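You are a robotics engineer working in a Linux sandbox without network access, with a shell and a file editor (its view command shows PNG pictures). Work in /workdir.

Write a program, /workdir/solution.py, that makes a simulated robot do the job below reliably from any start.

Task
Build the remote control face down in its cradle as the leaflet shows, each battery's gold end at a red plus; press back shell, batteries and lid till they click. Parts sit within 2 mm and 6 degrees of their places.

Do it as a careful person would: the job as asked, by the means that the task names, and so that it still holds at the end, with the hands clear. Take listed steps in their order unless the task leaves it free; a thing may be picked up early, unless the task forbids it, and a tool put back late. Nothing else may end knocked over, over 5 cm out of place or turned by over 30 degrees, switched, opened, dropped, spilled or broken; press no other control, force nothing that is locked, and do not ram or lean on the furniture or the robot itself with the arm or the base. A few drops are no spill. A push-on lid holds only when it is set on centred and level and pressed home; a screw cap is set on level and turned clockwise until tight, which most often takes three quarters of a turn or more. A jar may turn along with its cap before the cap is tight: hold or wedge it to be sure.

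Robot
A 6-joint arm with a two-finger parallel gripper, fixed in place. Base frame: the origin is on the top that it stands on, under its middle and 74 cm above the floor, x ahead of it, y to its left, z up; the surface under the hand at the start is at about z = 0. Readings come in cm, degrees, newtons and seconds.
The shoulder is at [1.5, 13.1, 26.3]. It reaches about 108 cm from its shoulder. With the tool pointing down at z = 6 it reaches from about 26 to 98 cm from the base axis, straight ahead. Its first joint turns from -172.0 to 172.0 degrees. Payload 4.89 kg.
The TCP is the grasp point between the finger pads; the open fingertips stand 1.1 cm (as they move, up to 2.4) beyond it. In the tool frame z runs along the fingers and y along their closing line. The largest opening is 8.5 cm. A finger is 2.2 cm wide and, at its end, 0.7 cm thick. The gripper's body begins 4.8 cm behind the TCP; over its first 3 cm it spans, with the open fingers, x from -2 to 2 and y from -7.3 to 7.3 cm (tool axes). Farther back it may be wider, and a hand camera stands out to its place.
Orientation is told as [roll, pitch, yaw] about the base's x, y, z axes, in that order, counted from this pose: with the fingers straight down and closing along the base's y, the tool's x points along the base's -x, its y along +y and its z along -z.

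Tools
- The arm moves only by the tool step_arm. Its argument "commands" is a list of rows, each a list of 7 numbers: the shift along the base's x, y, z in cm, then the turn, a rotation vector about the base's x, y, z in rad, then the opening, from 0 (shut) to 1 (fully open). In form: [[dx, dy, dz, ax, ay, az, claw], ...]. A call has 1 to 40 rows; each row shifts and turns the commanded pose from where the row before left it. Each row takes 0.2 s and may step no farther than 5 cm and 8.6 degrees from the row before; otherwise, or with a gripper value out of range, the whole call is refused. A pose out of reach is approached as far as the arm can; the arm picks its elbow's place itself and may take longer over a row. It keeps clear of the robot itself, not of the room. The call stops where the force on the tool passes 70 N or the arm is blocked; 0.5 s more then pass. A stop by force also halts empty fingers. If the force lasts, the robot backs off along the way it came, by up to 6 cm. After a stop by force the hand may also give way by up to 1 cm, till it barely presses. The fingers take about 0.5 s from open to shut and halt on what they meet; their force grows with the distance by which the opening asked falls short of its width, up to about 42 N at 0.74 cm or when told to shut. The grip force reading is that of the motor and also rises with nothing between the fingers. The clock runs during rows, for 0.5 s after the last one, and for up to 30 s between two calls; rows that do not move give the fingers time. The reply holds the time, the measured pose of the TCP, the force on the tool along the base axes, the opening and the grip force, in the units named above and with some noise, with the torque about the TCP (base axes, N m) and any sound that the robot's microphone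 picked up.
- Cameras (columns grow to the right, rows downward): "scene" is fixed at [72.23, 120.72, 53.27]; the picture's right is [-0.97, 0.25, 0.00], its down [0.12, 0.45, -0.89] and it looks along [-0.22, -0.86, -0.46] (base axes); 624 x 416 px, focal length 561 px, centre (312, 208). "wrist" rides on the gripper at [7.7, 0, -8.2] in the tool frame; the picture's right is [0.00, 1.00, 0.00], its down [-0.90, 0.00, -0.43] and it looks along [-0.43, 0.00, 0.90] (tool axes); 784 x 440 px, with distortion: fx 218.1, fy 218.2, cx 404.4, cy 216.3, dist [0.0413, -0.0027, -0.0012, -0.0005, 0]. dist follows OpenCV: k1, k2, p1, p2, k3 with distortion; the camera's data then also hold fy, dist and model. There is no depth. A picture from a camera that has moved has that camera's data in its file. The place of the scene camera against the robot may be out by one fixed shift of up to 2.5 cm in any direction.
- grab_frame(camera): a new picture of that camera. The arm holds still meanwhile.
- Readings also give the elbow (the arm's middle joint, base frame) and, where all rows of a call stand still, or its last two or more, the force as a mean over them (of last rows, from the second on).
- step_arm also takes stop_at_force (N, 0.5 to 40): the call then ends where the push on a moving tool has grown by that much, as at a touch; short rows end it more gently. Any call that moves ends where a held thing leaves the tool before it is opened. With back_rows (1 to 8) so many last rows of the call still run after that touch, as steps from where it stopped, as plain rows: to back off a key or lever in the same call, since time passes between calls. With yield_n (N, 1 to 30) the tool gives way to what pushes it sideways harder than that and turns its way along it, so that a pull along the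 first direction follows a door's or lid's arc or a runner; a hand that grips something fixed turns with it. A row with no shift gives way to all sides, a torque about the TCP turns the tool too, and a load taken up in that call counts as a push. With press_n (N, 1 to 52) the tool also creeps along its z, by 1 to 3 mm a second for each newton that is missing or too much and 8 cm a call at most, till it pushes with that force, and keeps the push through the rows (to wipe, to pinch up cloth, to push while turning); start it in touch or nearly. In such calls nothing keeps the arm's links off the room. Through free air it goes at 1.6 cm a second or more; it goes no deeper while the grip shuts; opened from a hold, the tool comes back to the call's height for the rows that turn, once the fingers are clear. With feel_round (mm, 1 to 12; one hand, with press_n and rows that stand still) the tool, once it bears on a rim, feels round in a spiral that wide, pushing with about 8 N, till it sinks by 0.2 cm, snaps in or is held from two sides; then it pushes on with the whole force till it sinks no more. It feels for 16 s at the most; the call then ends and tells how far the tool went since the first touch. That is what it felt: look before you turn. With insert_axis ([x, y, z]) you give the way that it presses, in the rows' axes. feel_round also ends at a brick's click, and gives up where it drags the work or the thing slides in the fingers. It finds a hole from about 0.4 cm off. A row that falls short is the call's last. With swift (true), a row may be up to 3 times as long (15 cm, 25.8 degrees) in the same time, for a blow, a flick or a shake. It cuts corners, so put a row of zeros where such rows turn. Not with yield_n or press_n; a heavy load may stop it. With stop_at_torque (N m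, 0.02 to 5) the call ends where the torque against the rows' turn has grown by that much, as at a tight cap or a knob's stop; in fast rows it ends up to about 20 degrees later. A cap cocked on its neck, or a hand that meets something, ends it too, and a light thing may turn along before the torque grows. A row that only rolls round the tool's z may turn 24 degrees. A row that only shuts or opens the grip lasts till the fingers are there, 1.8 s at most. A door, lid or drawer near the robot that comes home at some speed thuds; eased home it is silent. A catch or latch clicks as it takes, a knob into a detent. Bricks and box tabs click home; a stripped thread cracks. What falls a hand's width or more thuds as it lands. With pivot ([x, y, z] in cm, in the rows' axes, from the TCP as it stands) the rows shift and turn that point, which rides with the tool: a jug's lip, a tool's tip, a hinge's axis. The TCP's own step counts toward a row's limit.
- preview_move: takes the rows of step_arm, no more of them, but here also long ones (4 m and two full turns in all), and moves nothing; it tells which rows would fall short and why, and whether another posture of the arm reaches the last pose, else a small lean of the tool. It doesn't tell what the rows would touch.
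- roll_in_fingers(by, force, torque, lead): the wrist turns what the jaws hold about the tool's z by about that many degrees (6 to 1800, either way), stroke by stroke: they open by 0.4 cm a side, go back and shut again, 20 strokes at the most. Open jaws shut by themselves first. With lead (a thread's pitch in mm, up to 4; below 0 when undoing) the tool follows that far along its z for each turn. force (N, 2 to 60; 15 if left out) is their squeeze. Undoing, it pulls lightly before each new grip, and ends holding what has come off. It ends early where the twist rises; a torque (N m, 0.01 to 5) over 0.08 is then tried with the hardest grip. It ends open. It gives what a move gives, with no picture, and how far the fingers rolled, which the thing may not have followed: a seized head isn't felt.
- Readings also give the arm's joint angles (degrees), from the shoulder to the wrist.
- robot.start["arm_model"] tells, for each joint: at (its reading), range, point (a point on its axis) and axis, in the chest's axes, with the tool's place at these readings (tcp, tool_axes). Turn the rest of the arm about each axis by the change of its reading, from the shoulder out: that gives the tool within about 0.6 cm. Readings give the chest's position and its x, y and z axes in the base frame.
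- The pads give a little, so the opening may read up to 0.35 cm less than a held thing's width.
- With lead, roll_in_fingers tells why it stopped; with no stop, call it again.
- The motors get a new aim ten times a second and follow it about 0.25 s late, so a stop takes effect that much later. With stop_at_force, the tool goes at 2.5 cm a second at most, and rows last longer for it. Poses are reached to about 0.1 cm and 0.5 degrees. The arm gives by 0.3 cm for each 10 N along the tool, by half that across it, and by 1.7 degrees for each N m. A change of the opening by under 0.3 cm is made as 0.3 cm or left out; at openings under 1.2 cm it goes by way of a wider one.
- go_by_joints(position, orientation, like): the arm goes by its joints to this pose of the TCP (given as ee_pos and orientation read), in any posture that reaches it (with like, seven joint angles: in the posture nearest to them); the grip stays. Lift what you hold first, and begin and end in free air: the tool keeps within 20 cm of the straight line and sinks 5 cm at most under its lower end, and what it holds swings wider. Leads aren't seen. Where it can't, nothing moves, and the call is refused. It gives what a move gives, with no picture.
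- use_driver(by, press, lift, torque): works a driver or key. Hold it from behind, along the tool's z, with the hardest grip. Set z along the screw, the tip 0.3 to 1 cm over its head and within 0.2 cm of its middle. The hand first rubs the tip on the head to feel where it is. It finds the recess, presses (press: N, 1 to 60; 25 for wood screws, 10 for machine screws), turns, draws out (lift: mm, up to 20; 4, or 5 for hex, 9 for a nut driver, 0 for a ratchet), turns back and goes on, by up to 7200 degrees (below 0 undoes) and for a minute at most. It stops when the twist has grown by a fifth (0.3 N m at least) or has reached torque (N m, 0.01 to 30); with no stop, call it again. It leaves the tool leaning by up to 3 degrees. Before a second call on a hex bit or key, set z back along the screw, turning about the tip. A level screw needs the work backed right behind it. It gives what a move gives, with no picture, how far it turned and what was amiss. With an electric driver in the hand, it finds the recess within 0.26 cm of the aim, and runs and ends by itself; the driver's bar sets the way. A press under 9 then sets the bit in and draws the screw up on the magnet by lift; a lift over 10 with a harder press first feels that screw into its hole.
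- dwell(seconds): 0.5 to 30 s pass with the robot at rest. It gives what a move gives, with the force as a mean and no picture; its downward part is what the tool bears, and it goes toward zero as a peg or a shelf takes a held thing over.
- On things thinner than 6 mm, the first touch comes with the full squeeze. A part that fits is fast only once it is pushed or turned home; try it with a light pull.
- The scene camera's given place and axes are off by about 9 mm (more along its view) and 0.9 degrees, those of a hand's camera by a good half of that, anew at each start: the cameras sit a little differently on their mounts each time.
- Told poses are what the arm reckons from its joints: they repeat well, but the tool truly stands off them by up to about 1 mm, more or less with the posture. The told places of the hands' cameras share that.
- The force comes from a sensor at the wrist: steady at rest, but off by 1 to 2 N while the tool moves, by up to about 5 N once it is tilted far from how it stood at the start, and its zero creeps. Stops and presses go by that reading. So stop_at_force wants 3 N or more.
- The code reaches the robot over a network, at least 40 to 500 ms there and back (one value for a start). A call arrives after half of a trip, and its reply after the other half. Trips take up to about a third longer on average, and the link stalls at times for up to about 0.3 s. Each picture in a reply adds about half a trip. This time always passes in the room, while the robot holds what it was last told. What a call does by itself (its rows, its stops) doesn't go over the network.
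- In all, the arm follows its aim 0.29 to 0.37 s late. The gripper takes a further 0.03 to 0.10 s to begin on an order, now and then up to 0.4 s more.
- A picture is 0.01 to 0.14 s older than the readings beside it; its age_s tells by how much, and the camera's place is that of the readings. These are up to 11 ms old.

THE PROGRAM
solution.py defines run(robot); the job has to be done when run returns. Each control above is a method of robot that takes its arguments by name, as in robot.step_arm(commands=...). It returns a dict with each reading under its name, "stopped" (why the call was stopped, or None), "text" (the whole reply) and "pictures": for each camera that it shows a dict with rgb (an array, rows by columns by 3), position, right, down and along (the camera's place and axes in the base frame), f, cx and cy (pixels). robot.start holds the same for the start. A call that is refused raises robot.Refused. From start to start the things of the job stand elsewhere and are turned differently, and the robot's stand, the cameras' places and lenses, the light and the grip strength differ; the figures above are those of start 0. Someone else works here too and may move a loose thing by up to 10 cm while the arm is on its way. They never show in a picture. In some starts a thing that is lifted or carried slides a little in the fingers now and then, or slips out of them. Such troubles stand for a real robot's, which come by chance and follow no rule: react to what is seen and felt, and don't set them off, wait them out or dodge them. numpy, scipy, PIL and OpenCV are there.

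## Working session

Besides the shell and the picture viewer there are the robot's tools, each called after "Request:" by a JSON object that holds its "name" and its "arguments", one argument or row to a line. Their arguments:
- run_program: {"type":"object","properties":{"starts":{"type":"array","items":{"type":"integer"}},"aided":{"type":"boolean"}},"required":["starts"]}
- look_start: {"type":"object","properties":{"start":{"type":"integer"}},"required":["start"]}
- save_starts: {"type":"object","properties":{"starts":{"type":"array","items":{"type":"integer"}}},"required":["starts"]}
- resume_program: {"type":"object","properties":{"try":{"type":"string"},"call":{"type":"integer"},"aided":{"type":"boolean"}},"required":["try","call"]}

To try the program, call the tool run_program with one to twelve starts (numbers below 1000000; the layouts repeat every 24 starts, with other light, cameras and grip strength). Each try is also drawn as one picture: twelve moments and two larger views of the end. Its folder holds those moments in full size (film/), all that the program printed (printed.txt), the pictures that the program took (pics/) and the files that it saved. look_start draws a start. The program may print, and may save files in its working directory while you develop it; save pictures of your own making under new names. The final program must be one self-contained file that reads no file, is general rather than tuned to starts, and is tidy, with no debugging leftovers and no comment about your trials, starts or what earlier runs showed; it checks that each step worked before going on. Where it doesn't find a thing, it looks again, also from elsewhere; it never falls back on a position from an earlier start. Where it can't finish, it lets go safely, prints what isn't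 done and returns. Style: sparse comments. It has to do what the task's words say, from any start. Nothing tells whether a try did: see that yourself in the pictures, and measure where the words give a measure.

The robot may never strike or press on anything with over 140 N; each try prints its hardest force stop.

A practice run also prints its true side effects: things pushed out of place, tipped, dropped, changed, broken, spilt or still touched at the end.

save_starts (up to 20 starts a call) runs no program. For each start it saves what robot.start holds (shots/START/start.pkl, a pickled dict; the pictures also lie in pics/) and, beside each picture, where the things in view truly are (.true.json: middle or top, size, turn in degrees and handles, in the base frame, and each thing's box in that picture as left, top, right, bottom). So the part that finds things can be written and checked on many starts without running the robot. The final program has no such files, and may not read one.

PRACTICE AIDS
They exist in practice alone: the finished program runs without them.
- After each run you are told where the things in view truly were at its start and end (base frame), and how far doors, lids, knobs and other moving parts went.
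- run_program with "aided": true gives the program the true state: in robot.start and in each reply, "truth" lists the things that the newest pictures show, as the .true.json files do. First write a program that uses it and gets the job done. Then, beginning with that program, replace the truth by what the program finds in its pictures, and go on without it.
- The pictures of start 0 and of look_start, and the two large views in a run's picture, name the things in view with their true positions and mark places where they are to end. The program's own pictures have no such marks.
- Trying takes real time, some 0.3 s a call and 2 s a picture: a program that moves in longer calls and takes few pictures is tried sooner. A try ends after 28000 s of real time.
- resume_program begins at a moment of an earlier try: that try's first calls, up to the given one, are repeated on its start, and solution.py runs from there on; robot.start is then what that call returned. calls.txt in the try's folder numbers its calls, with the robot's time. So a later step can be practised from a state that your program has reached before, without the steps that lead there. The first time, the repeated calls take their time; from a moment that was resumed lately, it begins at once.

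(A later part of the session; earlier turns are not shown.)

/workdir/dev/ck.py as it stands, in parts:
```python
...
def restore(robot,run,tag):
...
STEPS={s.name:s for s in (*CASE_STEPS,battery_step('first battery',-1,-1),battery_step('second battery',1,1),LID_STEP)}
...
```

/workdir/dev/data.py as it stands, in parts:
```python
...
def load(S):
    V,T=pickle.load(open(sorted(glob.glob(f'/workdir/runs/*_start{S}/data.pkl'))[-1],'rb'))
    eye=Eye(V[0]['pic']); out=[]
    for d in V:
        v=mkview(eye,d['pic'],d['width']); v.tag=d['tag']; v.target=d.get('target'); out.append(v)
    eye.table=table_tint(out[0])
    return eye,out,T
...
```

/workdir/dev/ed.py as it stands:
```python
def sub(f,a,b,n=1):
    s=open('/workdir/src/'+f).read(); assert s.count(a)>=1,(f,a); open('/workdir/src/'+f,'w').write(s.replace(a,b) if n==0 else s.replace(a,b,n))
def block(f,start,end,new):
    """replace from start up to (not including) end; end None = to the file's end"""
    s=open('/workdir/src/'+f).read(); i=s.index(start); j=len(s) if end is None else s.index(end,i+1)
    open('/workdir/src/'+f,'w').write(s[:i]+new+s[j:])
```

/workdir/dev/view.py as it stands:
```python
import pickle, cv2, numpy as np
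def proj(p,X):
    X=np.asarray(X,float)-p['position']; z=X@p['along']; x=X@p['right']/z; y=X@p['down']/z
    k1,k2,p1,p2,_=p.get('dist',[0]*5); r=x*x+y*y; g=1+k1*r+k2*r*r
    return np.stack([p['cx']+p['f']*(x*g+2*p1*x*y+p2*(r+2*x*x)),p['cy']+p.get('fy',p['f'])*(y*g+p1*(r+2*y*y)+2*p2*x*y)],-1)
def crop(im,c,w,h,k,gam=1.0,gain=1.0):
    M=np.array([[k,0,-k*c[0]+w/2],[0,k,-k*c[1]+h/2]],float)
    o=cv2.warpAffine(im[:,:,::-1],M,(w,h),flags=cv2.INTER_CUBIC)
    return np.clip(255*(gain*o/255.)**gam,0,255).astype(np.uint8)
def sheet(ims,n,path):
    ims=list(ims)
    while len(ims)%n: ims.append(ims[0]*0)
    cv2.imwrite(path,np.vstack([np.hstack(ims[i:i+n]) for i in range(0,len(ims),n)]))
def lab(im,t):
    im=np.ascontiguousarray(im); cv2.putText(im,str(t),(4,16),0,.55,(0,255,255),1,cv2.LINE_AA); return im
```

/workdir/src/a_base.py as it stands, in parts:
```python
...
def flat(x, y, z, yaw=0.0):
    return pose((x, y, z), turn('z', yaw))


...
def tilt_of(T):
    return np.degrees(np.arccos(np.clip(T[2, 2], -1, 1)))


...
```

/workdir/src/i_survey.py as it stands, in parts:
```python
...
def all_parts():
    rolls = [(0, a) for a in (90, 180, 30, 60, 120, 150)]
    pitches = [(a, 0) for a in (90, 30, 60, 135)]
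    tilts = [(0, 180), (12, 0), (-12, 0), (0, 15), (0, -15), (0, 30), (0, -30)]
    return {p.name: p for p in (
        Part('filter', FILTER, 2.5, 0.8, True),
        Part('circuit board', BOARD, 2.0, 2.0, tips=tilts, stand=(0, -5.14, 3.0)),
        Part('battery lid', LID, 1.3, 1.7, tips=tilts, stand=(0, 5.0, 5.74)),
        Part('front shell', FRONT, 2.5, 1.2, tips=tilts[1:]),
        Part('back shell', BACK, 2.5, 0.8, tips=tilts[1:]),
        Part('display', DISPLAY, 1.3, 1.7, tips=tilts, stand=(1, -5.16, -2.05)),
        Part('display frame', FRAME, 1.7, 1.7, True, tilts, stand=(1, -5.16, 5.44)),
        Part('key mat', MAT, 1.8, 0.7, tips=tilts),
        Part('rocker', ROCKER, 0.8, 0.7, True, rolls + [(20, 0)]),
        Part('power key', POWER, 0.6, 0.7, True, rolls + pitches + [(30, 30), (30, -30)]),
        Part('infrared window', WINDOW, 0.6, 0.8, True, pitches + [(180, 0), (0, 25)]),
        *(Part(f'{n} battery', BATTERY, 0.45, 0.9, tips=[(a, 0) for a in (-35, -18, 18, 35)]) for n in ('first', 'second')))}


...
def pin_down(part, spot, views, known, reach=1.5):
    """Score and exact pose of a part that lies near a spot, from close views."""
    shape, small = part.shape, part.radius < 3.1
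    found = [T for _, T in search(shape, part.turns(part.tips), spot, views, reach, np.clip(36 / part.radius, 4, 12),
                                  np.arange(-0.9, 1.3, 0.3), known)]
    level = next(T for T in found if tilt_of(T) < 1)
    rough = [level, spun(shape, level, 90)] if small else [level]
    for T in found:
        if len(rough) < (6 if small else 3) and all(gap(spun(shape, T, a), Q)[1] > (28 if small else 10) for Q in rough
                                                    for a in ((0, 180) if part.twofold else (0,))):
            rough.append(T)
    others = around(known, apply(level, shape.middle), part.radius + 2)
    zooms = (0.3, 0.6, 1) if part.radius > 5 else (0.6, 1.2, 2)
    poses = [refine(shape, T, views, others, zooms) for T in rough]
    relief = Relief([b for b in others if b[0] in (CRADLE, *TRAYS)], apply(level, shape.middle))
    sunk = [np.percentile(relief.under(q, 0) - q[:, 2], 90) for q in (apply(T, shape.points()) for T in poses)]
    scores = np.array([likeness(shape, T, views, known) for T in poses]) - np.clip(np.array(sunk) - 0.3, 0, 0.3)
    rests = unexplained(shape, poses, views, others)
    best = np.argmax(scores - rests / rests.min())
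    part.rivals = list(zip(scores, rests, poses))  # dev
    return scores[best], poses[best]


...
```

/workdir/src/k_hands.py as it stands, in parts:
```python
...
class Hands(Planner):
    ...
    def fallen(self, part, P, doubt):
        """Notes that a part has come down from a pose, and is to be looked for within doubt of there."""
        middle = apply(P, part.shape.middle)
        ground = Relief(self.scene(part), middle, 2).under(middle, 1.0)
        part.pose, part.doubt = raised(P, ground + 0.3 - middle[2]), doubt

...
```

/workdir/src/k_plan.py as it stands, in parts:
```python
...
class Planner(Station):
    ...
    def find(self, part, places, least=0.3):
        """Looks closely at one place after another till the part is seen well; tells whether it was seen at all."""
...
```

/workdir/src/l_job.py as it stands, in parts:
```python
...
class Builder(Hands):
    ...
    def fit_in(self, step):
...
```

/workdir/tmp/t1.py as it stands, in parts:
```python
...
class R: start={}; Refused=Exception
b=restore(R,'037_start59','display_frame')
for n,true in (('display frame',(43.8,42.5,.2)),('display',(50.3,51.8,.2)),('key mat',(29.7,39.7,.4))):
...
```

View /workdir/tmp/s.png

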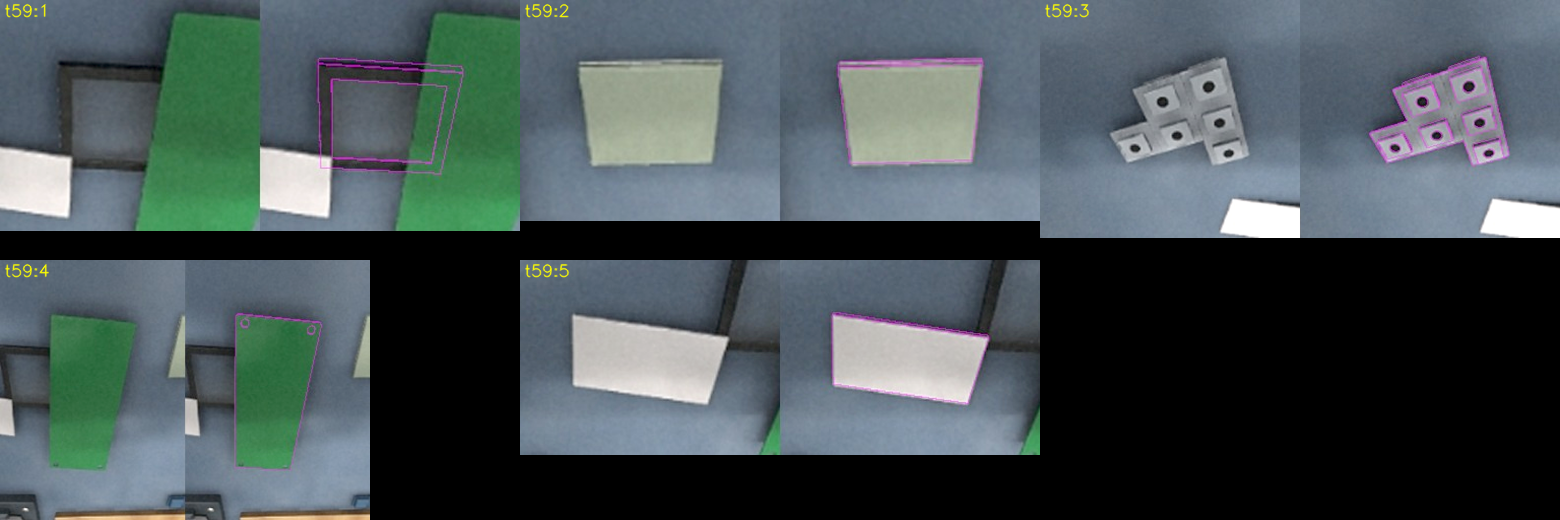

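```bash
cd /workdir/tmp; python3 - <<'E'
import sys; sys.path[:0]=['/workdir/src','/workdir/dev']
from data import *
for w,h in ((1,.13),(2,.07),(3,.07)):
    out=[]
    for S in range(24,48):
        for n,r in pickle.load(open(f'pin{S}.pkl','rb')).items():
            if 'ttery' in n and 'lid' not in n: continue
            s,q,T=zip(*r[2]); s,q=np.array(s),np.array(q); t=np.array([tilt_of(x) for x in T])
            m=s-w*q/q.min()-h*(t>150); k=m.argmax(); true=r[3]['tilt']
            far=np.abs(t-t[k])>20; margin=m[k]-max(list(m[far])+[-9])
            if abs(t[k]-true)>6 or margin<.08: out.append('%d %s t%.0f/%d m%.2f'%(S,n[-9:],t[k],true,margin))
    print(w,h,' | '.join(out))
E
```

```text
1 0.13 32 ed window t39/0 m0.01 | 37 rocker t52/51 m0.02 | 39 key mat t175/0 m0.18 | 45 ttery lid t1/0 m0.07
2 0.07 25 lay frame t2/0 m0.07 | 28 lay frame t0/0 m0.04 | 32 ed window t39/0 m0.01 | 34 lay frame t2/0 m0.08 | 36 lay frame t1/0 m0.05 | 37 rocker t52/51 m0.07 | 39 key mat t175/0 m0.23 | 45 ttery lid t1/0 m0.07 | 47 lay frame t2/0 m0.07
3 0.07 28 lay frame t0/0 m0.04 | 32 ed window t39/0 m0.01 | 36 lay frame t1/0 m0.06 | 39 key mat t175/0 m0.23
```

```bash
cd /workdir; PYTHONPATH=dev python3 - <<'E'
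from ed import *
sub('i_survey.py','np.argmax(scores - rests / rests.min())','np.argmax(scores - 3 * rests / rests.min() - [0.07 * (tilt_of(T) > 150) for T in poses])')
E
cat > solution.py <<'E'
import sys; sys.path[:0]=['/workdir/src','/workdir/dev']
from ck import *
def run(robot):
    b=restore(robot,'037_start59','display_frame'); b.opening=FULL
    for n,xy in (('display frame',(44.4,42.9)),('display',(50.1,51.6)),('key mat',(34.1,38.3)),('circuit board',(47.8,43.8)),('battery lid',(42.9,37.8))):
        p=b.parts[n]; b.fallen(p,flat(*xy,0),5); 
    for n in ('display','key mat','circuit board','battery lid'):
        p=b.parts[n]; b.find(p,[p.middle])
    for n in list(STEPS)[1:8]: b.fit_in(STEPS[n])
E
```

```text
(no output)
```

Request:
{"name": "resume_program", "arguments": {
  "try": "037_start59",
  "call": 621,
  "aided": true
}}

```text
start 59: the program crashed; ended at 1307 s after 84 calls; force stops 0; side effects: none; picture: runs/040_start59/film.png
truly, at the start (base frame, cm): front shell middle [75.4, 54.1, 2.2], turned -56.0 degrees; display frame middle [76.4, 32.7, 1.7], turned -135.0 degrees; display middle [70.8, 37.7, 1.7], turned -130.0 degrees; key mat middle [41.9, 17.1, 1.2], turned -136.0 degrees; temperature rocker middle [62.8, 43.6, 0.4], turned 136.0 degrees; power key middle [84.8, 44.7, 0.4], turned 14.0 degrees; infrared window middle [47.8, -5.6, 0.6], turned -3.0 degrees; circuit board middle [48.7, 10.1, 2.1], turned -138.0 degrees; back shell middle [69.3, 55.6, 0.8], turned -101.0 degrees; black battery middle [44.1, 28.0, 0.5], turned -168.0 degrees; black battery middle [22.8, 17.1, 0.5], turned 149.0 degrees; battery lid middle [43.4, 1.0, 1.7], turned -136.0 degrees; remote control leaflet middle [74.0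, -0.7, 13.3], turned -128.0 degrees; parts board middle [42.9, 8.6, 0.8], turned -136.0 degrees; clogged filter middle [29.3, -1.7, 0.8], turned -45.0 degrees; filter cassette leaflet middle [34.1, -38.4, 13.3], turned -135.0 degrees
truly, at the end (base frame, cm): front shell middle [55.8, 23.4, 2.2], turned -135.0 degrees; display frame middle [44.4, 42.9, 0.2], turned 42.0 degrees; display middle [50.1, 51.6, 0.2], turned -133.0 degrees; key mat middle [34.1, 38.3, 0.4], turned 156.0 degrees; temperature rocker middle [62.8, 43.6, 0.4], turned 136.0 degrees; power key middle [84.8, 44.7, 0.4], turned 14.0 degrees; infrared window middle [47.8, -5.6, 0.6], turned -3.0 degrees; circuit board middle [47.8, 43.8, 0.5], turned -140.0 degrees; back shell middle [58.4, 60.3, 0.8], turned -130.0 degrees; black battery middle [44.1, 28.0, 0.5], turned -168.0 degrees; black battery middle [22.8, 17.1, 0.5], turned 149.0 degrees; battery lid middle [42.9, 37.8, 0.3], turned -51.0 degrees; crank middle [89.8, 76.8, 3.8], turned -135.0 degrees; brass thumb nut middle [94.5, 72.0, 2.2], turned -135.0 degrees; parts board middle [68.8, 32.5, 0.8], turned -132.0 degrees; parts block middle [99.1, 71.0, 1.4], turned -135.0 degrees
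Traceback (most recent call last):
  File "solution.py", line 9, in run
    for n in list(STEPS)[1:8]: b.fit_in(STEPS[n])
                               ~~~~~~~~^^^^^^^^^^
  File "/workdir/src/l_job.py", line 204, in fit_in
    self.locate(part)
    ~~~~~~~~~~~^^^^^^
  File "/workdir/src/k_plan.py", line 123, in locate
    raise Trouble(f'the {part.name} is not to be found')
e_arm.Trouble: the display frame is not to be found
```

```bash
cd /workdir; dev/L | cut -c1-150 | grep -v "^at grip\|^ground\|^hold\|^press\|^heard"
```

```text
inspect display .97 (50.11 51.55 .29 y-2.6 t177.4) # 1
inspect key mat .81 (34.07 38.33 -.09 y155.9 t0.3) # 2
inspect circuit board .83 (47.73 43.83 1.00 y23.4 t176.5) # 3
inspect battery lid 1.00 (42.85 37.79 .34 y170.4 t174.7) # 4
== checkpoint display_frame call 645
inspect display frame .10 (44.34 42.65 -.08 y132.0 t3.8) # 5
stock [[filter .74] [circuit b .76] [battery l .85] [back shel .60] [display .65] [display f .14] [key mat .67] [rocker .73] [power key .83] [infrared
inspect display frame -.01 (12.63 10.26 4.31 y90.1 t1.9) # 6
```

```bash
cd /workdir; sed -i "s/^    for n in list(STEPS)\[1:8\]/    for n in ('circuit board','battery lid'): b.shift(b.parts[n]); b.locate(b.parts[n])\n    b.search_near(b.parts['display frame'],np.array([48,38,0.]))\n    for n in list(STEPS)[1:]/" solution.py; cat solution.py
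```

```text
import sys; sys.path[:0]=['/workdir/src','/workdir/dev']
from ck import *
def run(robot):
    b=restore(robot,'037_start59','display_frame'); b.opening=FULL
    for n,xy in (('display frame',(44.4,42.9)),('display',(50.1,51.6)),('key mat',(34.1,38.3)),('circuit board',(47.8,43.8)),('battery lid',(42.9,37.8))):
        p=b.parts[n]; b.fallen(p,flat(*xy,0),5); 
    for n in ('display','key mat','circuit board','battery lid'):
        p=b.parts[n]; b.find(p,[p.middle])
    for n in ('circuit board','battery lid'): b.shift(b.parts[n]); b.locate(b.parts[n])
    b.search_near(b.parts['display frame'],np.array([48,38,0.]))
    for n in list(STEPS)[1:]: b.fit_in(STEPS[n])
```

Request:
{"name": "resume_program", "arguments": {
  "try": "037_start59",
  "call": 621,
  "aided": true
}}

```text
start 59: the program crashed; ended at 1231 s after 35 calls; force stops 0; side effects: rc bezel is still touched; picture: runs/041_start59/film.png
truly, at the start (base frame, cm): front shell middle [75.4, 54.1, 2.2], turned -56.0 degrees; display frame middle [76.4, 32.7, 1.7], turned -135.0 degrees; display middle [70.8, 37.7, 1.7], turned -130.0 degrees; key mat middle [41.9, 17.1, 1.2], turned -136.0 degrees; temperature rocker middle [62.8, 43.6, 0.4], turned 136.0 degrees; power key middle [84.8, 44.7, 0.4], turned 14.0 degrees; infrared window middle [47.8, -5.6, 0.6], turned -3.0 degrees; circuit board middle [48.7, 10.1, 2.1], turned -138.0 degrees; back shell middle [69.3, 55.6, 0.8], turned -101.0 degrees; black battery middle [44.1, 28.0, 0.5], turned -168.0 degrees; black battery middle [22.8, 17.1, 0.5], turned 149.0 degrees; battery lid middle [43.4, 1.0, 1.7], turned -136.0 degrees; remote control leaflet middle [74.0, -0.7, 13.3], turned -128.0 degrees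; parts board middle [42.9, 8.6, 0.8], turned -136.0 degrees; clogged filter middle [29.3, -1.7, 0.8], turned -45.0 degrees; filter cassette leaflet middle [34.1, -38.4, 13.3], turned -135.0 degrees
truly, at the end (base frame, cm): front shell middle [55.8, 23.4, 2.2], turned -135.0 degrees; display frame middle [44.4, 43.0, 0.2], turned 42.0 degrees; display middle [50.1, 51.6, 0.2], turned -133.0 degrees; key mat middle [34.1, 38.3, 0.4], turned 156.0 degrees; temperature rocker middle [62.8, 43.6, 0.4], turned 136.0 degrees; power key middle [84.8, 44.7, 0.4], turned 14.0 degrees; circuit board middle [47.8, 43.8, 0.5], turned -140.0 degrees; back shell middle [58.4, 60.3, 0.8], turned -130.0 degrees; black battery middle [22.8, 17.1, 0.5], turned 149.0 degrees; battery lid middle [42.9, 37.8, 0.3], turned -51.0 degrees; parts board middle [68.8, 32.5, 0.8], turned -132.0 degrees; parts board middle [42.9, 8.6, 0.8], turned -136.0 degrees
Traceback (most recent call last):
  File "solution.py", line 9, in run
    for n in ('circuit board','battery lid'): b.shift(b.parts[n]); b.locate(b.parts[n])
                                              ~~~~~~~^^^^^^^^^^^^
  File "/workdir/src/k_hands.py", line 195, in shift
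    self.take(part, *plan[:2])
    ~~~~~~~~~^^^^^^^^^^^^^^^^^
  File "/workdir/src/k_hands.py", line 129, in take
    self.reach_for(part, grip, wide)
    ~~~~~~~~~~~~~~^^^^^^^^^^^^^^^^^^
  File "/workdir/src/k_hands.py", line 122, in reach_for
    raise Trouble(f'the fingers do not get round the {part.name}')
e_arm.Trouble: the fingers do not get round the circuit board
```

```bash
cd /workdir; dev/L | cut -c1-150 | grep -v "^at grip\|^ground\|^hold\|^press\|^heard"
```

```text
inspect display .98 (50.11 51.55 .29 y-11.3 t177.3) # 1
inspect key mat .80 (34.07 38.33 -.08 y155.9 t0.1) # 2
inspect circuit board .83 (47.74 43.84 1.00 y24.2 t176.5) # 3
inspect battery lid .99 (42.85 37.80 .34 y-9.3 t174.5) # 4
shift 12.90 [(47.86 43.70 2.16 y131.0 t135.0) (54.56 38.36 5.09 y-53.5 t120.0) (53.87 39.30 5.22 y-143.4 t71.6)]
take circuit board .69 (47.76 43.82 .98 y14.2 t177.0) .03 .53
```

```bash
cd /workdir; dev/R
```

```text
(no output)
```

Request:
{"name": "run_program", "arguments": {
  "starts": [60,61,62,63,66,67,68,70],
  "aided": true
}}

```text
start 60: the program ran to its end; ended at 1564 s after 821 calls; force stops 0; side effects: none; picture: runs/042_start60/film.png
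truly, at the start (base frame, cm): front shell middle [40.4, 28.7, 0.6], turned 97.0 degrees; display frame middle [75.2, 28.0, 1.7], turned -138.0 degrees; display middle [69.9, 33.3, 1.7], turned -133.0 degrees; key mat middle [45.5, 16.5, 1.2], turned -20.0 degrees; temperature rocker middle [87.9, 30.4, 0.4], turned -176.0 degrees; power key middle [52.8, 12.1, 0.4], turned 34.0 degrees; infrared window middle [41.4, 23.7, 0.6], turned 87.0 degrees; circuit board middle [49.7, 6.0, 2.1], turned -137.0 degrees; back shell middle [72.7, 52.1, 0.8], turned 101.0 degrees; black battery middle [34.0, 4.6, 1.3], turned -31.0 degrees; black battery middle [30.9, -1.9, 0.5], turned -171.0 degrees; battery lid middle [44.5, -3.2, 1.7], turned -135.0 degrees; parts board middle [43.9, 4.5, 0.8], turned -135.0 degrees; remote control leaflet middle [79.4, 0.2, 13.3], turned -121.0 degrees; clogged filter middle [29.3, -8.8, 0.8], turned -45.0 degrees; parts board middle [67.7, 28.2, 0.8], turned -135.0 degrees
truly, at the end (base frame, cm): front shell middle [55.8, 16.3, 2.2], turned -135.0 degrees; back shell middle [55.8, 16.3, 3.0], turned -135.0 degrees; battery lid middle [52.7, 19.5, 3.7], turned -136.0 degrees; parts board middle [43.9, 4.5, 0.8], turned -135.0 degrees; parts board middle [67.7, 28.2, 0.8], turned -135.0 degrees; remote control leaflet middle [79.4, 0.2, 13.3], turned -121.0 degrees; clogged filter middle [29.3, -8.8, 0.8], turned -45.0 degrees

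start 61: the program ran to its end; ended at 1247 s after 853 calls; force stops 0; side effects: none; picture: runs/042_start61/film.png
truly, at the start (base frame, cm): front shell middle [60.0, 25.2, 2.1], turned 39.0 degrees; display frame middle [75.2, 25.5, 1.7], turned -140.0 degrees; display middle [70.1, 31.0, 1.7], turned -135.0 degrees; key mat middle [38.9, 25.4, 0.4], turned 172.0 degrees; temperature rocker middle [79.8, 22.7, 0.7], turned 135.0 degrees; power key middle [61.8, 41.3, 0.4], turned 31.0 degrees; infrared window middle [42.4, 0.0, 1.4], turned -79.0 degrees; circuit board middle [55.3, 2.8, 2.1], turned -135.0 degrees; back shell middle [75.9, 46.0, 0.8], turned 10.0 degrees; black battery middle [34.1, 15.8, 0.5], turned 141.0 degrees; black battery middle [44.7, -15.3, 0.5], turned -75.0 degrees; battery lid middle [50.4, -6.5, 1.7], turned -133.0 degrees; remote control leaflet middle [73.1, -7.5, 13.3], turned -134.0 degrees; parts board middle [49.6, 1.2, 0.8], turned -133.0 degrees; clogged filter middle [29.3, -8.8, 0.8], turned -45.0 degrees; parts board middle [67.7, 26.0, 0.8], turned -137.0 degrees
truly, at the end (base frame, cm): front shell middle [55.8, 16.3, 2.2], turned -135.0 degrees; back shell middle [55.8, 16.3, 3.0], turned -135.0 degrees; battery lid middle [52.7, 19.5, 3.7], turned -135.0 degrees; parts board middle [67.7, 26.0, 0.8], turned -137.0 degrees; parts board middle [49.6, 1.2, 0.8], turned -133.0 degrees; remote control leaflet middle [73.1, -7.5, 13.3], turned -134.0 degrees; clogged filter middle [29.3, -8.8, 0.8], turned -45.0 degrees

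start 62: the program ran to its end; ended at 974 s after 647 calls; force stops 0; side effects: none; picture: runs/042_start62/film.png
truly, at the start (base frame, cm): front shell middle [61.3, 25.6, 2.1], turned -29.0 degrees; display frame middle [78.8, 31.5, 1.7], turned -138.0 degrees; display middle [73.5, 36.8, 1.7], turned -133.0 degrees; key mat middle [36.4, 17.9, 0.9], turned -159.0 degrees; temperature rocker middle [48.7, 31.7, 0.4], turned 33.0 degrees; power key middle [64.3, 53.6, 0.4], turned 83.0 degrees; infrared window middle [28.8, 16.9, 0.6], turned -3.0 degrees; circuit board middle [50.5, 10.9, 2.1], turned -141.0 degrees; back shell middle [85.3, 44.0, 0.8], turned -135.0 degrees; black battery middle [46.3, 9.8, 1.3], turned -178.0 degrees; black battery middle [46.4, -10.1, 0.5], turned 49.0 degrees; battery lid middle [44.7, 2.1, 1.7], turned -139.0 degrees; remote control leaflet middle [79.7, 0.1, 13.3], turned -145.0 degrees; parts board middle [44.7, 9.7, 0.8], turned -139.0 degrees; clogged filter middle [32.8, -5.2, 0.8], turned -45.0 degrees; black thumb nut middle [22.9, -13.0, 5.0], turned -135.0 degrees
truly, at the end (base frame, cm): front shell middle [59.4, 19.9, 2.3], turned -135.0 degrees; back shell middle [59.4, 19.9, 3.1], turned -135.0 degrees; battery lid middle [56.2, 23.0, 3.8], turned -135.0 degrees; parts board middle [71.2, 31.7, 0.8], turned -135.0 degrees; parts board middle [44.7, 9.7, 0.8], turned -139.0 degrees; remote control leaflet middle [79.7, 0.1, 13.3], turned -145.0 degrees; clogged filter middle [32.8, -5.2, 0.8], turned -45.0 degrees

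start 63: the program ran to its end; ended at 904 s after 601 calls; force stops 0; side effects: none; picture: runs/042_start63/film.png
truly, at the start (base frame, cm): front shell middle [74.0, 46.8, 1.4], turned -103.0 degrees; display frame middle [82.6, 34.7, 1.7], turned -137.0 degrees; display middle [77.2, 39.9, 1.7], turned -132.0 degrees; key mat middle [43.1, 35.6, 0.4], turned -32.0 degrees; temperature rocker middle [68.1, 30.3, 1.2], turned 145.0 degrees; power key middle [52.5, 33.7, 0.4], turned -9.0 degrees; infrared window middle [44.0, -0.5, 0.6], turned -84.0 degrees; circuit board middle [57.2, 11.2, 2.1], turned -141.0 degrees; back shell middle [77.0, 60.8, 0.8], turned 3.0 degrees; black battery middle [46.2, 9.8, 1.3], turned -145.0 degrees; black battery middle [32.6, 10.1, 0.5], turned 0.0 degrees; battery lid middle [51.4, 2.4, 1.7], turned -139.0 degrees; parts board middle [51.4, 10.1, 0.8], turned -139.0 degrees; clogged filter middle [36.3, -1.7, 0.8], turned -45.0 degrees; black thumb nut middle [26.4, -9.5, 5.0], turned -135.0 degrees
truly, at the end (base frame, cm): front shell middle [62.9, 23.4, 2.2], turned -135.0 degrees; back shell middle [62.9, 23.4, 3.0], turned -135.0 degrees; battery lid middle [59.8, 26.6, 3.7], turned -135.0 degrees; parts board middle [75.0, 34.8, 0.8], turned -134.0 degrees; parts board middle [51.4, 10.1, 0.8], turned -139.0 degrees; remote control leaflet middle [85.3, 3.8, 13.3], turned -127.0 degrees; clogged filter middle [36.3, -1.7, 0.8], turned -45.0 degrees

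start 66: the program ran to its end; ended at 1082 s after 549 calls; force stops 0; side effects: none; picture: runs/042_start66/film.png
truly, at the start (base frame, cm): front shell middle [56.4, 30.0, 1.6], turned 84.0 degrees; display frame middle [71.7, 24.5, 1.7], turned -138.0 degrees; display middle [66.4, 29.8, 1.7], turned -133.0 degrees; key mat middle [40.4, 25.2, 0.4], turned -17.0 degrees; temperature rocker middle [59.2, 39.6, 0.4], turned -6.0 degrees; power key middle [72.0, 44.6, 0.4], turned -175.0 degrees; infrared window middle [27.1, 19.2, 0.4], turned -103.0 degrees; circuit board middle [38.0, 9.4, 2.1], turned -122.0 degrees; back shell middle [84.1, 37.3, 0.8], turned -79.0 degrees; black battery middle [38.1, 3.2, 1.3], turned -96.0 degrees; black battery middle [38.1, -14.5, 0.5], turned -176.0 degrees; battery lid middle [35.4, -0.8, 1.7], turned -120.0 degrees; parts board middle [64.1, 24.7, 0.8], turned -135.0 degrees; parts board middle [32.8, 6.4, 0.8], turned -120.0 degrees; remote control leaflet middle [68.6, -11.9, 13.3], turned -142.0 degrees; clogged filter middle [25.7, -12.3, 0.8], turned -45.0 degrees
truly, at the end (base frame, cm): front shell middle [52.3, 12.8, 2.2], turned -135.0 degrees; display frame middle [55.8, 9.3, 2.0], turned -135.0 degrees; display middle [55.8, 9.3, 2.1], turned -135.0 degrees; key mat middle [52.3, 12.8, 1.8], turned -135.0 degrees; temperature rocker middle [54.2, 13.4, 1.8], turned 46.0 degrees; power key middle [52.4, 10.2, 1.8], turned -135.0 degrees; infrared window middle [27.1, 19.2, 0.4], turned -103.0 degrees; circuit board middle [38.0, 9.4, 2.1], turned -122.0 degrees; back shell middle [84.1, 37.3, 0.8], turned -79.0 degrees; black battery middle [38.1, 3.2, 1.3], turned -96.0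 degrees; black battery middle [38.1, -14.5, 0.5], turned -176.0 degrees; battery lid middle [35.4, -0.8, 1.7], turned -120.0 degrees; parts board middle [32.8, 6.4, 0.8], turned -120.0 degrees; clogged filter middle [25.7, -12.3, 0.8], turned -45.0 degrees; parts board middle [64.1, 24.7, 0.8], turned -135.0 degrees
Stopped: the infrared window does not go in. Not built in: circuit board, battery lid, back shell, infrared window, first battery, second battery.

start 67: the program ran to its end; ended at 3740 s after 2044 calls; force stops 0; side effects: none; picture: runs/042_start67/film.png
truly, at the start (base frame, cm): front shell middle [73.0, 42.6, 0.6], turned 128.0 degrees; display frame middle [70.6, 25.4, 1.7], turned -136.0 degrees; display middle [65.1, 30.5, 1.7], turned -131.0 degrees; key mat middle [42.9, 34.5, 0.4], turned 141.0 degrees; temperature rocker middle [49.3, 24.4, 0.7], turned -136.0 degrees; power key middle [60.7, 24.6, 1.2], turned 125.0 degrees; infrared window middle [38.4, 20.2, 0.6], turned -101.0 degrees; circuit board middle [46.1, 2.4, 2.1], turned -137.0 degrees; back shell middle [83.2, 27.9, 0.8], turned -139.0 degrees; black battery middle [30.5, -7.4, 0.5], turned -138.0 degrees; black battery middle [27.3, 15.0, 0.5], turned -173.0 degrees; battery lid middle [40.9, -6.7, 1.7], turned -135.0 degrees; remote control leaflet middle [64.7, -14.7, 13.3], turned -126.0 degrees; parts board middle [40.4, 0.9, 0.8], turned -135.0 degrees; clogged filter middle [25.7, -12.3, 0.8], turned -45.0 degrees
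truly, at the end (base frame, cm): front shell middle [52.2, 12.8, 2.2], turned -135.0 degrees; display frame middle [70.6, 25.4, 1.7], turned -136.0 degrees; display middle [65.1, 30.5, 1.7], turned -131.0 degrees; key mat middle [42.9, 34.5, 0.4], turned 141.0 degrees; temperature rocker middle [49.3, 24.4, 0.7], turned -136.0 degrees; power key middle [60.7, 24.6, 1.2], turned 125.0 degrees; infrared window middle [38.4, 20.2, 0.6], turned -101.0 degrees; circuit board middle [46.1, 2.4, 2.1], turned -137.0 degrees; back shell middle [83.2, 27.9, 0.8], turned -139.0 degrees; black battery middle [30.5, -7.4, 0.5], turned -138.0 degrees; black battery middle [27.3, 15.0, 0.5], turned -173.0 degrees; battery lid middle [40.9, -6.7, 1.7], turned -135.0 degrees; parts board middle [63.0, 25.3, 0.8], turned -133.0 degrees; parts board middle [40.4, 0.9, 0.8], turned -135.0 degrees; remote control leaflet middle [64.7, -14.7, 13.3], turned -126.0 degrees
Stopped: the front shell does not go in. Not built in: circuit board, battery lid, front shell, back shell, display, display frame, key mat, rocker, power key, infrared window, first battery, second battery.

start 68: the program ran to its end; ended at 1262 s after 786 calls; force stops 0; side effects: none; picture: runs/042_start68/film.png
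truly, at the start (base frame, cm): front shell middle [85.1, 51.4, 1.8], turned 141.0 degrees; display frame middle [72.4, 36.9, 1.7], turned -137.0 degrees; display middle [67.0, 42.0, 1.7], turned -132.0 degrees; key mat middle [25.4, 20.6, 0.4], turned -146.0 degrees; temperature rocker middle [31.8, 28.5, 0.4], turned -42.0 degrees; power key middle [45.7, 42.9, 0.4], turned -43.0 degrees; infrared window middle [49.5, 7.1, 0.6], turned 86.0 degrees; circuit board middle [46.1, 16.6, 2.1], turned -137.0 degrees; back shell middle [81.9, 45.7, 0.8], turned -144.0 degrees; black battery middle [34.0, 27.4, 0.5], turned 134.0 degrees; black battery middle [29.7, 11.5, 1.1], turned 171.0 degrees; battery lid middle [40.9, 7.4, 1.7], turned -135.0 degrees; remote control leaflet middle [65.2, 5.0, 13.3], turned -135.0 degrees; filter cassette leaflet middle [30.6, -34.8, 13.3], turned -135.0 degrees; clogged filter middle [25.7, 1.8, 0.8], turned -45.0 degrees; parts board middle [40.4, 15.1, 0.8], turned -135.0 degrees
truly, at the end (base frame, cm): front shell middle [52.3, 26.9, 2.2], turned -135.0 degrees; back shell middle [52.3, 26.9, 3.0], turned -135.0 degrees; battery lid middle [49.1, 30.1, 3.7], turned -135.0 degrees; parts board middle [64.9, 36.9, 0.8], turned -134.0 degrees; parts board middle [40.4, 15.1, 0.8], turned -135.0 degrees; remote control leaflet middle [65.2, 5.0, 13.3], turned -135.0 degrees; clogged filter middle [25.7, 1.8, 0.8], turned -45.0 degrees

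start 70: the program ran to its end; ended at 1438 s after 755 calls; force stops 0; side effects: none; picture: runs/042_start70/film.png
truly, at the start (base frame, cm): front shell middle [88.6, 45.3, 2.2], turned 41.0 degrees; display frame middle [79.0, 26.6, 1.7], turned -132.0 degrees; display middle [73.2, 31.4, 1.7], turned -127.0 degrees; key mat middle [45.9, 33.5, 0.4], turned -3.0 degrees; temperature rocker middle [61.6, 53.4, 0.4], turned 71.0 degrees; power key middle [61.1, 6.6, 0.4], turned -46.0 degrees; infrared window middle [41.8, -7.1, 1.4], turned -67.0 degrees; circuit board middle [52.7, 2.0, 2.1], turned -137.0 degrees; back shell middle [90.9, 37.9, 0.8], turned -1.0 degrees; black battery middle [44.3, -0.9, 1.5], turned -135.0 degrees; black battery middle [25.9, 13.2, 0.5], turned 61.0 degrees; battery lid middle [47.6, -7.2, 1.7], turned -135.0 degrees; parts board middle [47.0, 0.4, 0.8], turned -135.0 degrees; parts board middle [71.5, 26.1, 0.8], turned -129.0 degrees; remote control leaflet middle [75.6, -1.9, 13.3], turned -134.0 degrees
truly, at the end (base frame, cm): front shell middle [55.8, 16.3, 2.2], turned -135.0 degrees; back shell middle [55.8, 16.3, 3.0], turned -135.0 degrees; battery lid middle [52.7, 19.5, 3.7], turned -135.0 degrees; parts board middle [47.0, 0.4, 0.8], turned -135.0 degrees; parts board middle [71.5, 26.1, 0.8], turned -129.0 degrees; remote control leaflet middle [75.6, -1.9, 13.3], turned -134.0 degrees; clogged filter middle [29.3, -8.8, 0.8], turned -45.0 degrees
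```

```bash
cd /workdir; dev/S
```

```text
60(L12) [rocker] travel 2.00 1.93; [power_key] shift; [key_mat] shift; [back_shell] stuck .24; [first_battery] shift; [battery_lid] near .22 (54.15 18.03 3.08 y0.0 t180.0); resurvey; near .22 (61.43 10.71 2.68 y0.0 t180.0); near .22 (53.68 18.58 3.08 y0.0 t180.0); near .21 (52.06 19.96 3.08 y0.0 t180.0); near .20 (51.47 20.74 1.88 y0.0 t180.0); END;
61(L13) [rocker] near .58 (79.64 22.85 .20 y-48.7 t90.0); shift; T:fingers do not get round the ; shift; T: has moved; near .60 (79.62 22.85 .20 y-48.7 t90.0); shift; T: has moved; shift; SLID .21 [.01 -9.89 -.01] [.02 .00 -.30]; T: has turned in the fingers; T: has slipped out; near .62 (51.28 35.23 .60 y0.0 t180.0); shift; [back_shell] shift; [battery_lid] END;
62(L14) [key_mat] shift; T: has slipped out; [infrared_window] travel 2.00 -1.00; [battery_lid] END;
63(L15) [battery_lid] END;
66(L18) [power_key] resurvey; [infrared_window] shift; T:arm did not get to where it was sent; shift; T:arm did not get to where it was sent; shift; T:arm did not get to where it was sent; shift; T:arm did not get to where it was sent; shift; T:arm did not get to where it was sent; shift; T:arm did not get to where it was sent; shift; T:arm did not get to where it was sent; shift; T:arm did not get to where it was sent; shift; T:arm did not get to where it was sent; shift; T:arm did not get to where it was sent; shift; T:arm did not get to where it was sent; shift; T:arm did not get to where it was sent; shift; T:arm did not get to where it was sent; shift; T:arm did not get to where it was sent; shift; T:arm did not get to where it was sent; shift; T:arm did not get to where it was sent; shift; T:arm did not get to where it was sent; shift; T:arm did not get to where it was sent; shift; T:arm did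 not get to where it was sent; shift; T:arm did not get to where it was sent; STOPPED the  does not go in; END;
67(L19) [front_shell] stuck .36; coax (-.23 -.19 .00 y-.1 t0.0) -.01; coax (-.21 -.24 .00 y-.1 t0.0) -.05; coax (-.21 -.26 .00 y0.0 t0.0) .00; stuck .37; coax (-.29 -.26 .00 y-.1 t0.0) -.04; coax (-.24 -.26 .00 y-.1 t0.0) .00; coax (-.21 -.25 .00 y0.1 t0.0) .00; stuck .42; coax (-.25 -.26 .00 y0.2 t0.0) .00; coax (-.22 -.21 .00 y-.0 t0.0) -.03; coax (-.22 -.24 .00 y-.0 t0.0) -.03; stuck .40; coax (-.26 -.22 .00 y-.4 t0.0) -.05; coax (-.22 -.24 .00 y-.1 t0.0) .01; coax (-.22 -.25 .00 y-.0 t0.0) -.01; stuck .43; coax (-.30 -.26 .00 y-.1 t0.0) -.04; coax (-.22 -.27 .00 y0.0 t0.0) .00; coax (-.23 -.23 .00 y0.1 t0.0) .00; stuck .47; coax (-.26 -.20 .00 y0.3 t0.0) -.02; coax (-.25 -.18 .00 y0.1 t0.0) .01; coax (-.22 -.27 .00 y0.0 t0.0) -.03; stuck .44; coax (-.22 -.21 .00 y0.0 t0.0) .02; coax (-.21 -.27 .00 y-.0 t0.0) -.01; coax (-.23 -.27 .00 y0.0 t0.0) -.04; stuck .40; coax (-.26 -.19 .00 y0.1 t0.0) .01; coax (-.22 -.28 .00 y0.1 t0.0) -.01; coax (-.22 -.25 .00 y0.0 t0.0) -.04; stuck .45; coax (-.30 -.27 .00 y0.0 t0.0) .01; coax (-.21 -.26 .00 y0.0 t0.0) -.02; coax (-.22 -.26 .00 y0.1 t0.0) .00; stuck .41; coax (-.26 -.27 .00 y0.2 t0.0) -.02; coax (-.25 -.23 .00 y0.1 t0.0) .01; coax (-.22 -.21 .00 y-.0 t0.0) -.04; stuck .45; coax (-.26 -.26 .00 y-.3 t0.0) -.02; coax (-.22 -.24 .00 y0.0 t0.0) -.02; coax (-.21 -.25 .00 y-.0 t0.0) .00; stuck .44; coax (-.25 -.19 .00 y0.3 t0.0) .01; coax (-.27 -.26 .00 y0.1 t0.0) -.03; coax (-.23 -.24 .00 y-.0 t0.0) .00; stuck .39; coax (-.23 -.26 .00 y-.1 t0.0) .02; coax (-.22 -.23 .00 y-.0 t0.0) .00; coax (-.23 -.23 .00 y-.0 t0.0) -.01; stuck .35; coax (-.24 -.24 .00 y0.3 t0.0) -.01; coax (-.24 -.23 .00 y-.0 t0.0) -.03; coax (-.23 -.23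 .00 y-.0 t0.0) -.01; stuck .42; coax (-.24 -.19 .00 y0.1 t0.0) -.01; coax (-.22 -.27 .00 y0.0 t0.0) -.01; coax (-.22 -.24 .00 y-.0 t0.0) -.03; stuck .37; coax (-.27 -.20 .00 y-.4 t0.0) -.01; coax (-.21 -.26 .00 y0.1 t0.0) -.01; coax (-.24 -.24 .00 y-.0 t0.0) .00; stuck .38; coax (-.30 -.21 .00 y-.1 t0.0) -.02; coax (-.22 -.24 .00 y0.1 t0.0) -.01; coax (-.22 -.21 .00 y0.0 t0.0) -.02; stuck .44; coax (-.23 -.20 .00 y0.0 t0.0) -.01; coax (-.31 -.25 .00 y0.0 t0.0) .02; coax (-.22 -.23 .00 y-.0 t0.0) -.02; stuck .44; coax (-.25 -.21 .00 y0.3 t0.0) .00; coax (-.22 -.23 .00 y0.0 t0.0) -.01; coax (-.22 -.22 .00 y-.0 t0.0) .02; stuck .42; coax (-.27 -.26 .00 y0.3 t0.0) .00; coax (-.21 -.26 .00 y-.0 t0.0) -.01; coax (-.22 -.24 .00 y0.1 t0.0) .00; STOPPED the  does not go in; END;
68(L20) [front_shell] near .65 (87.19 49.46 1.18 y141.8 t0.0); near .21 (85.44 51.21 1.18 y118.9 t0.0); stuck .20; [key_mat] T:fingers do not get round the ; T:fingers do not get round the ; T:fingers do not get round the ; T:fingers do not get round the ; T:fingers do not get round the ; T:fingers do not get round the ; shift; SLID .27 [.03 -3.83 .00] [-.05 .00 .27]; [back_shell] stuck .22; [second_battery] shift; [battery_lid] END;
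70(L22) [front_shell] shift; T: is not held; shift; T: is not held; shift; T:fingers do not get round the ; shift; resurvey; [second_battery] shift; [battery_lid] END;
```

```bash
cd /workdir
sed -i "s/    print(f'{S}(L{S%24})',' '.join(out))/    print(f'{S}(L{S%24})',' '.join(out)[:int(os.environ.get('W',700))])/" dev/S
dev/L 042_start66 | grep -A6 "checkpoint infrared" | cut -c1-200; grep -n -i "short\|block" runs/042_start66/texts.txt | head -5 | cut -c1-500; echo; dev/L 042_start67 | head -14 | cut -c1-200; dev/P 042_start67:2,3,4
```

```text
== checkpoint infrared_window call 347
inspect infrared window .79 (27.61 19.11 .39 y-102.3 t91.0) # 28
shift 4.68 [(25.24 19.66 2.15 y167.0 t122.0) (44.68 36.59 2.74 y39.3 t155.0) (45.80 37.50 .11 y129.9 t8.0)]
!TROUBLE the arm did not get to where it was sent
inspect infrared window .79 (27.62 19.10 .36 y-102.6 t91.0) # 29
shift 4.69 [(25.25 19.65 2.11 y167.0 t122.0) (44.68 36.59 2.74 y39.3 t155.0) (45.80 37.50 .11 y-50.1 t8.0)]
!TROUBLE the arm did not get to where it was sent
354:354 step_arm out of reach, approached as far as the arm can: row 38 (row 38: the arm would meet the robot's body; short by 3.4 cm and 0.0 degrees) ['out of reach, approached as far as the arm can', "joints allow a turn about the tool's z of"]
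355:355 step_arm out of reach, approached as far as the arm can: row 4 (row 4: the arm would meet the robot's body; short by 3.6 cm and 0.0 degrees) ['out of reach, approached as far as the arm can', "joints allow a turn about the tool's z of"]
356:356 step_arm out of reach, approached as far as the arm can: row 9 (row 9: the arm would meet the robot's body; short by 2.6 cm and 0.0 degrees) ['out of reach, approached as far as the arm can', "joints allow a turn about the tool's z of"]
364:364 step_arm out of reach, approached as far as the arm can: row 38 (row 38: the arm would meet the robot's body; short by 0.4 cm and 0.0 degrees) ['out of reach, approached as far as the arm can', "joints allow a turn about the tool's z of"]
365:365 step_arm out of reach, approached as far as the arm can: row 4 (row 4: the arm would meet the robot's body; short by 3.7 cm and 0.0 degrees) ['out of reach, approached as far as the arm can', "joints allow a turn about the tool's z of"]

stock [[filter .80] [circuit b .90] [battery l .91] [front she .85] [back shel .86] [display .93] [display f .37] [key mat .36] [rocker .55] [power key .57] [infrared  .54] [first bat .50] [second ba 
== checkpoint front_shell call 27
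inspect front shell .92 (72.90 42.78 -.15 y128.1 t1.6) # 1
take front shell .62 (72.86 42.74 -.19 y128.1 t1.1) .06 .58
at grip [.07 .02 -.03] None
gripped 5.53 5.46 18.90 [-.10 .20 .20]
hold .73 [.00 -.06 .65] [.07 -.01 -.01] 5.53 18.70 # 2
!stuck .36
[.17 .05 -.45] stopped in row 2: it sank and bears agai # 3
put (-.25 .12 -.12 y0.6 t1.2) -.10 [.40 1.00 .60]
sighted .80 (-.22 .23 .00 y0.1 t0.0) # 4
inspect front shell .78 (52.11 12.89 1.46 y-135.4 t0.7) # 5
touch -.23
!coax (-.23 -.19 .00 y-.1 t0.0) -.01
```

View /workdir/tmp/s.png

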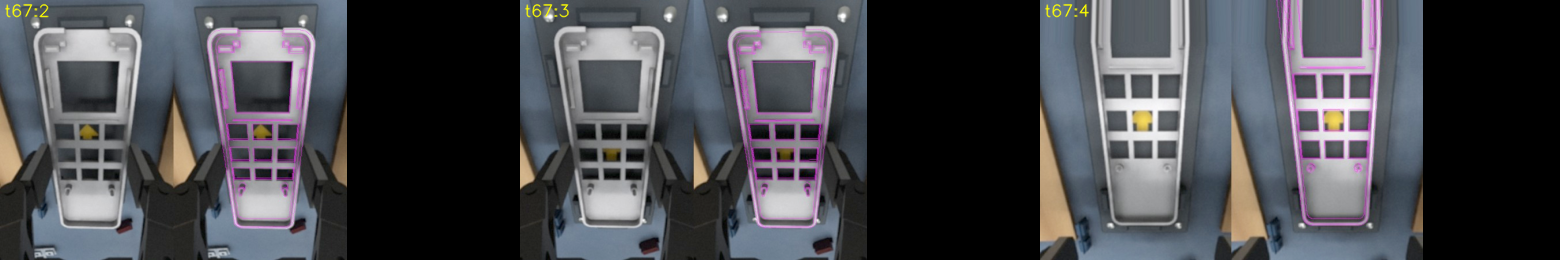

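```bash
cd /workdir; grep -h "^gauge" runs/035*/log.txt runs/042*/log.txt; for s in 60 61 68 70; do echo "--- $s"; done >/dev/null; echo; dev/L 042_start60 | sed -n '/checkpoint battery_lid/,$p' | cut -c1-160; echo; dev/L 042_start68 | sed -n '/checkpoint key_mat/,/checkpoint infra/p' | cut -c1-160 | head -30
```

```text
gauge 10 .01 [.04 .00 -.09 -.11 -.13 .10] (.00 -.04 1.61 y-.5 t0.0)
gauge 10 -.03 [.02 .03 -.02 .08 -.08 .12] (.00 .01 1.57 y0.1 t0.0)
gauge 10 -.03 [.01 -.01 -.05 -.01 -.08 .17] (-.02 -.03 1.57 y-.1 t0.0)
gauge 10 .03 [.02 -.02 -.10 -.22 -.07 -.11] (.02 .03 1.63 y-.1 t0.0)
gauge 10 -.03 [.01 -.09 -.09 -.30 .06 -.20] (-.03 -.02 1.57 y0.2 t0.0)
gauge 10 -.06 [-.02 -.05 -.05 -.18 .06 .14] (.01 -.04 1.54 y0.1 t0.0)
gauge 10 .00 [.02 -.01 -.09 -.15 -.13 .26] (-.02 .03 1.60 y-.2 t0.0)
gauge 10 -.01 [-.01 -.03 -.08 -.21 .12 -.22] (-.02 .00 1.59 y-.0 t0.0)
gauge 10 -.04 [-.02 -.07 -.05 -.30 .04 .00] (-.04 -.02 1.56 y0.0 t0.0)
gauge 10 .02 [-.02 -.02 -.10 -.19 .12 -.04] (.01 -.02 1.62 y0.0 t0.0)
gauge 10 .00 [.01 .00 -.07 -.10 -.10 .20] (.01 .01 1.60 y-.1 t0.0)
gauge 10 .00 [.00 -.01 -.08 -.13 .06 -.09] (.00 .01 1.60 y-.0 t0.0)

== checkpoint battery_lid call 634
inspect battery lid .88 (44.50 -3.20 1.58 y-134.9 t0.3) # 48
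take battery lid .88 (44.50 -3.20 1.58 y-134.9 t0.0) .00 .08
at grip [-.05 .00 .02] None
gripped 3.08 3.08 20.30 [.30 -.20 -.10]
hold .33 [.00 .00 -.15] [.00 .00 .00] 3.08 19.90 # 49 # 50
put (.03 -.02 .48 y-.0 t0.0) .48 [.40 -.60 -.10]
sighted -.03 (-.07 .02 .00 y-1.8 t0.0) # 51
inspect battery lid .30 (54.06 18.09 3.78 y-133.5 t0.3) # 52
inspect battery lid .29 (54.07 18.09 3.76 y-133.6 t0.7) # 53
!near .22 (54.15 18.03 3.08 y0.0 t180.0)
inspect battery lid .28 (54.08 18.07 3.78 y-133.4 t0.4) # 54
stock [[filter .75] [battery l .31]]
inspect battery lid .07 (75.37 72.68 -.22 y-96.5 t179.5) # 55
inspect battery lid .11 (54.94 17.64 2.64 y167.0 t173.8) # 56
inspect battery lid .10 (85.33 19.32 .26 y59.3 t17.6) # 57
!near .22 (61.43 10.71 2.68 y0.0 t180.0)
!near .22 (53.68 18.58 3.08 y0.0 t180.0)
!near .21 (52.06 19.96 3.08 y0.0 t180.0)
inspect battery lid .29 (60.46 11.66 3.80 y-110.9 t178.6) # 58
inspect battery lid .27 (54.08 18.09 3.76 y-133.5 t1.6) # 59
!near .20 (51.47 20.74 1.88 y0.0 t180.0)
inspect battery lid .11 (52.95 19.31 2.81 y-167.8 t155.7) # 60
take battery lid .30 (54.08 18.08 3.77 y-134.2 t0.0) .02 .67
ground -.06
at grip [.10 .01 .17] None
gripped 3.08 3.08 20.00 [-1.00 2.00 1.40]
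hold .46 [-1.21 .01 -1.12] [.10 .00 .01] 3.08 20.10 # 61 # 62
put (.01 .01 .36 y0.0 t0.1) .18 [1.50 .60 .90]
sighted .28 (-.02 .04 .00 y-1.0 t0.0) # 63
touch .17
press 15 -.07
heard snap
press 30 -.19
touch .03
END

== checkpoint key_mat call 282
inspect key mat .79 (25.40 20.61 -.04 y-146.4 t0.4) # 22
take key mat .77 (25.41 20.62 -.04 y-146.6 t0.0) .02 .14
ground 1.34
!TROUBLE the fingers do not get round the key mat
inspect key mat .79 (25.39 20.61 -.03 y-146.4 t0.5) # 23
take key mat .77 (25.40 20.60 -.03 y-146.6 t0.0) .02 .22
ground 1.24
!TROUBLE the fingers do not get round the key mat
inspect key mat .79 (25.40 20.61 -.05 y-146.3 t0.3) # 24
take key mat .79 (25.41 20.61 -.05 y-146.5 t0.0) .01 .06
ground 1.58
!TROUBLE the fingers do not get round the key mat
inspect key mat .78 (25.39 20.61 -.04 y-146.4 t0.5) # 25
take key mat .77 (25.37 20.59 -.05 y-146.5 t0.0) .01 .08
ground 1.35
!TROUBLE the fingers do not get round the key mat
inspect key mat .78 (25.41 20.60 -.08 y-146.5 t0.2) # 26
take key mat .79 (25.41 20.63 -.08 y-146.5 t0.0) .03 .01
ground 1.34
!TROUBLE the fingers do not get round the key mat
inspect key mat .79 (25.39 20.62 -.02 y-146.4 t0.6) # 27
take key mat .75 (25.39 20.61 -.03 y-146.2 t0.0) .01 .26
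ground 1.04
!TROUBLE the fingers do not get round the key mat
inspect key mat .79 (25.40 20.61 -.05 y-146.4 t0.3) # 28
shift 2.07 [(26.09 23.36 2.44 y-126.9 t180.0) (39.47 48.17 2.53 y0.0 t180.0) (39.51 45.34 .05 y-131.5 t0.0)]
take key mat .81 (25.41 20.61 -.05 y-146.6 t0.0) .01 .14
ground .01
at grip [.00 -.01 .03] None
```

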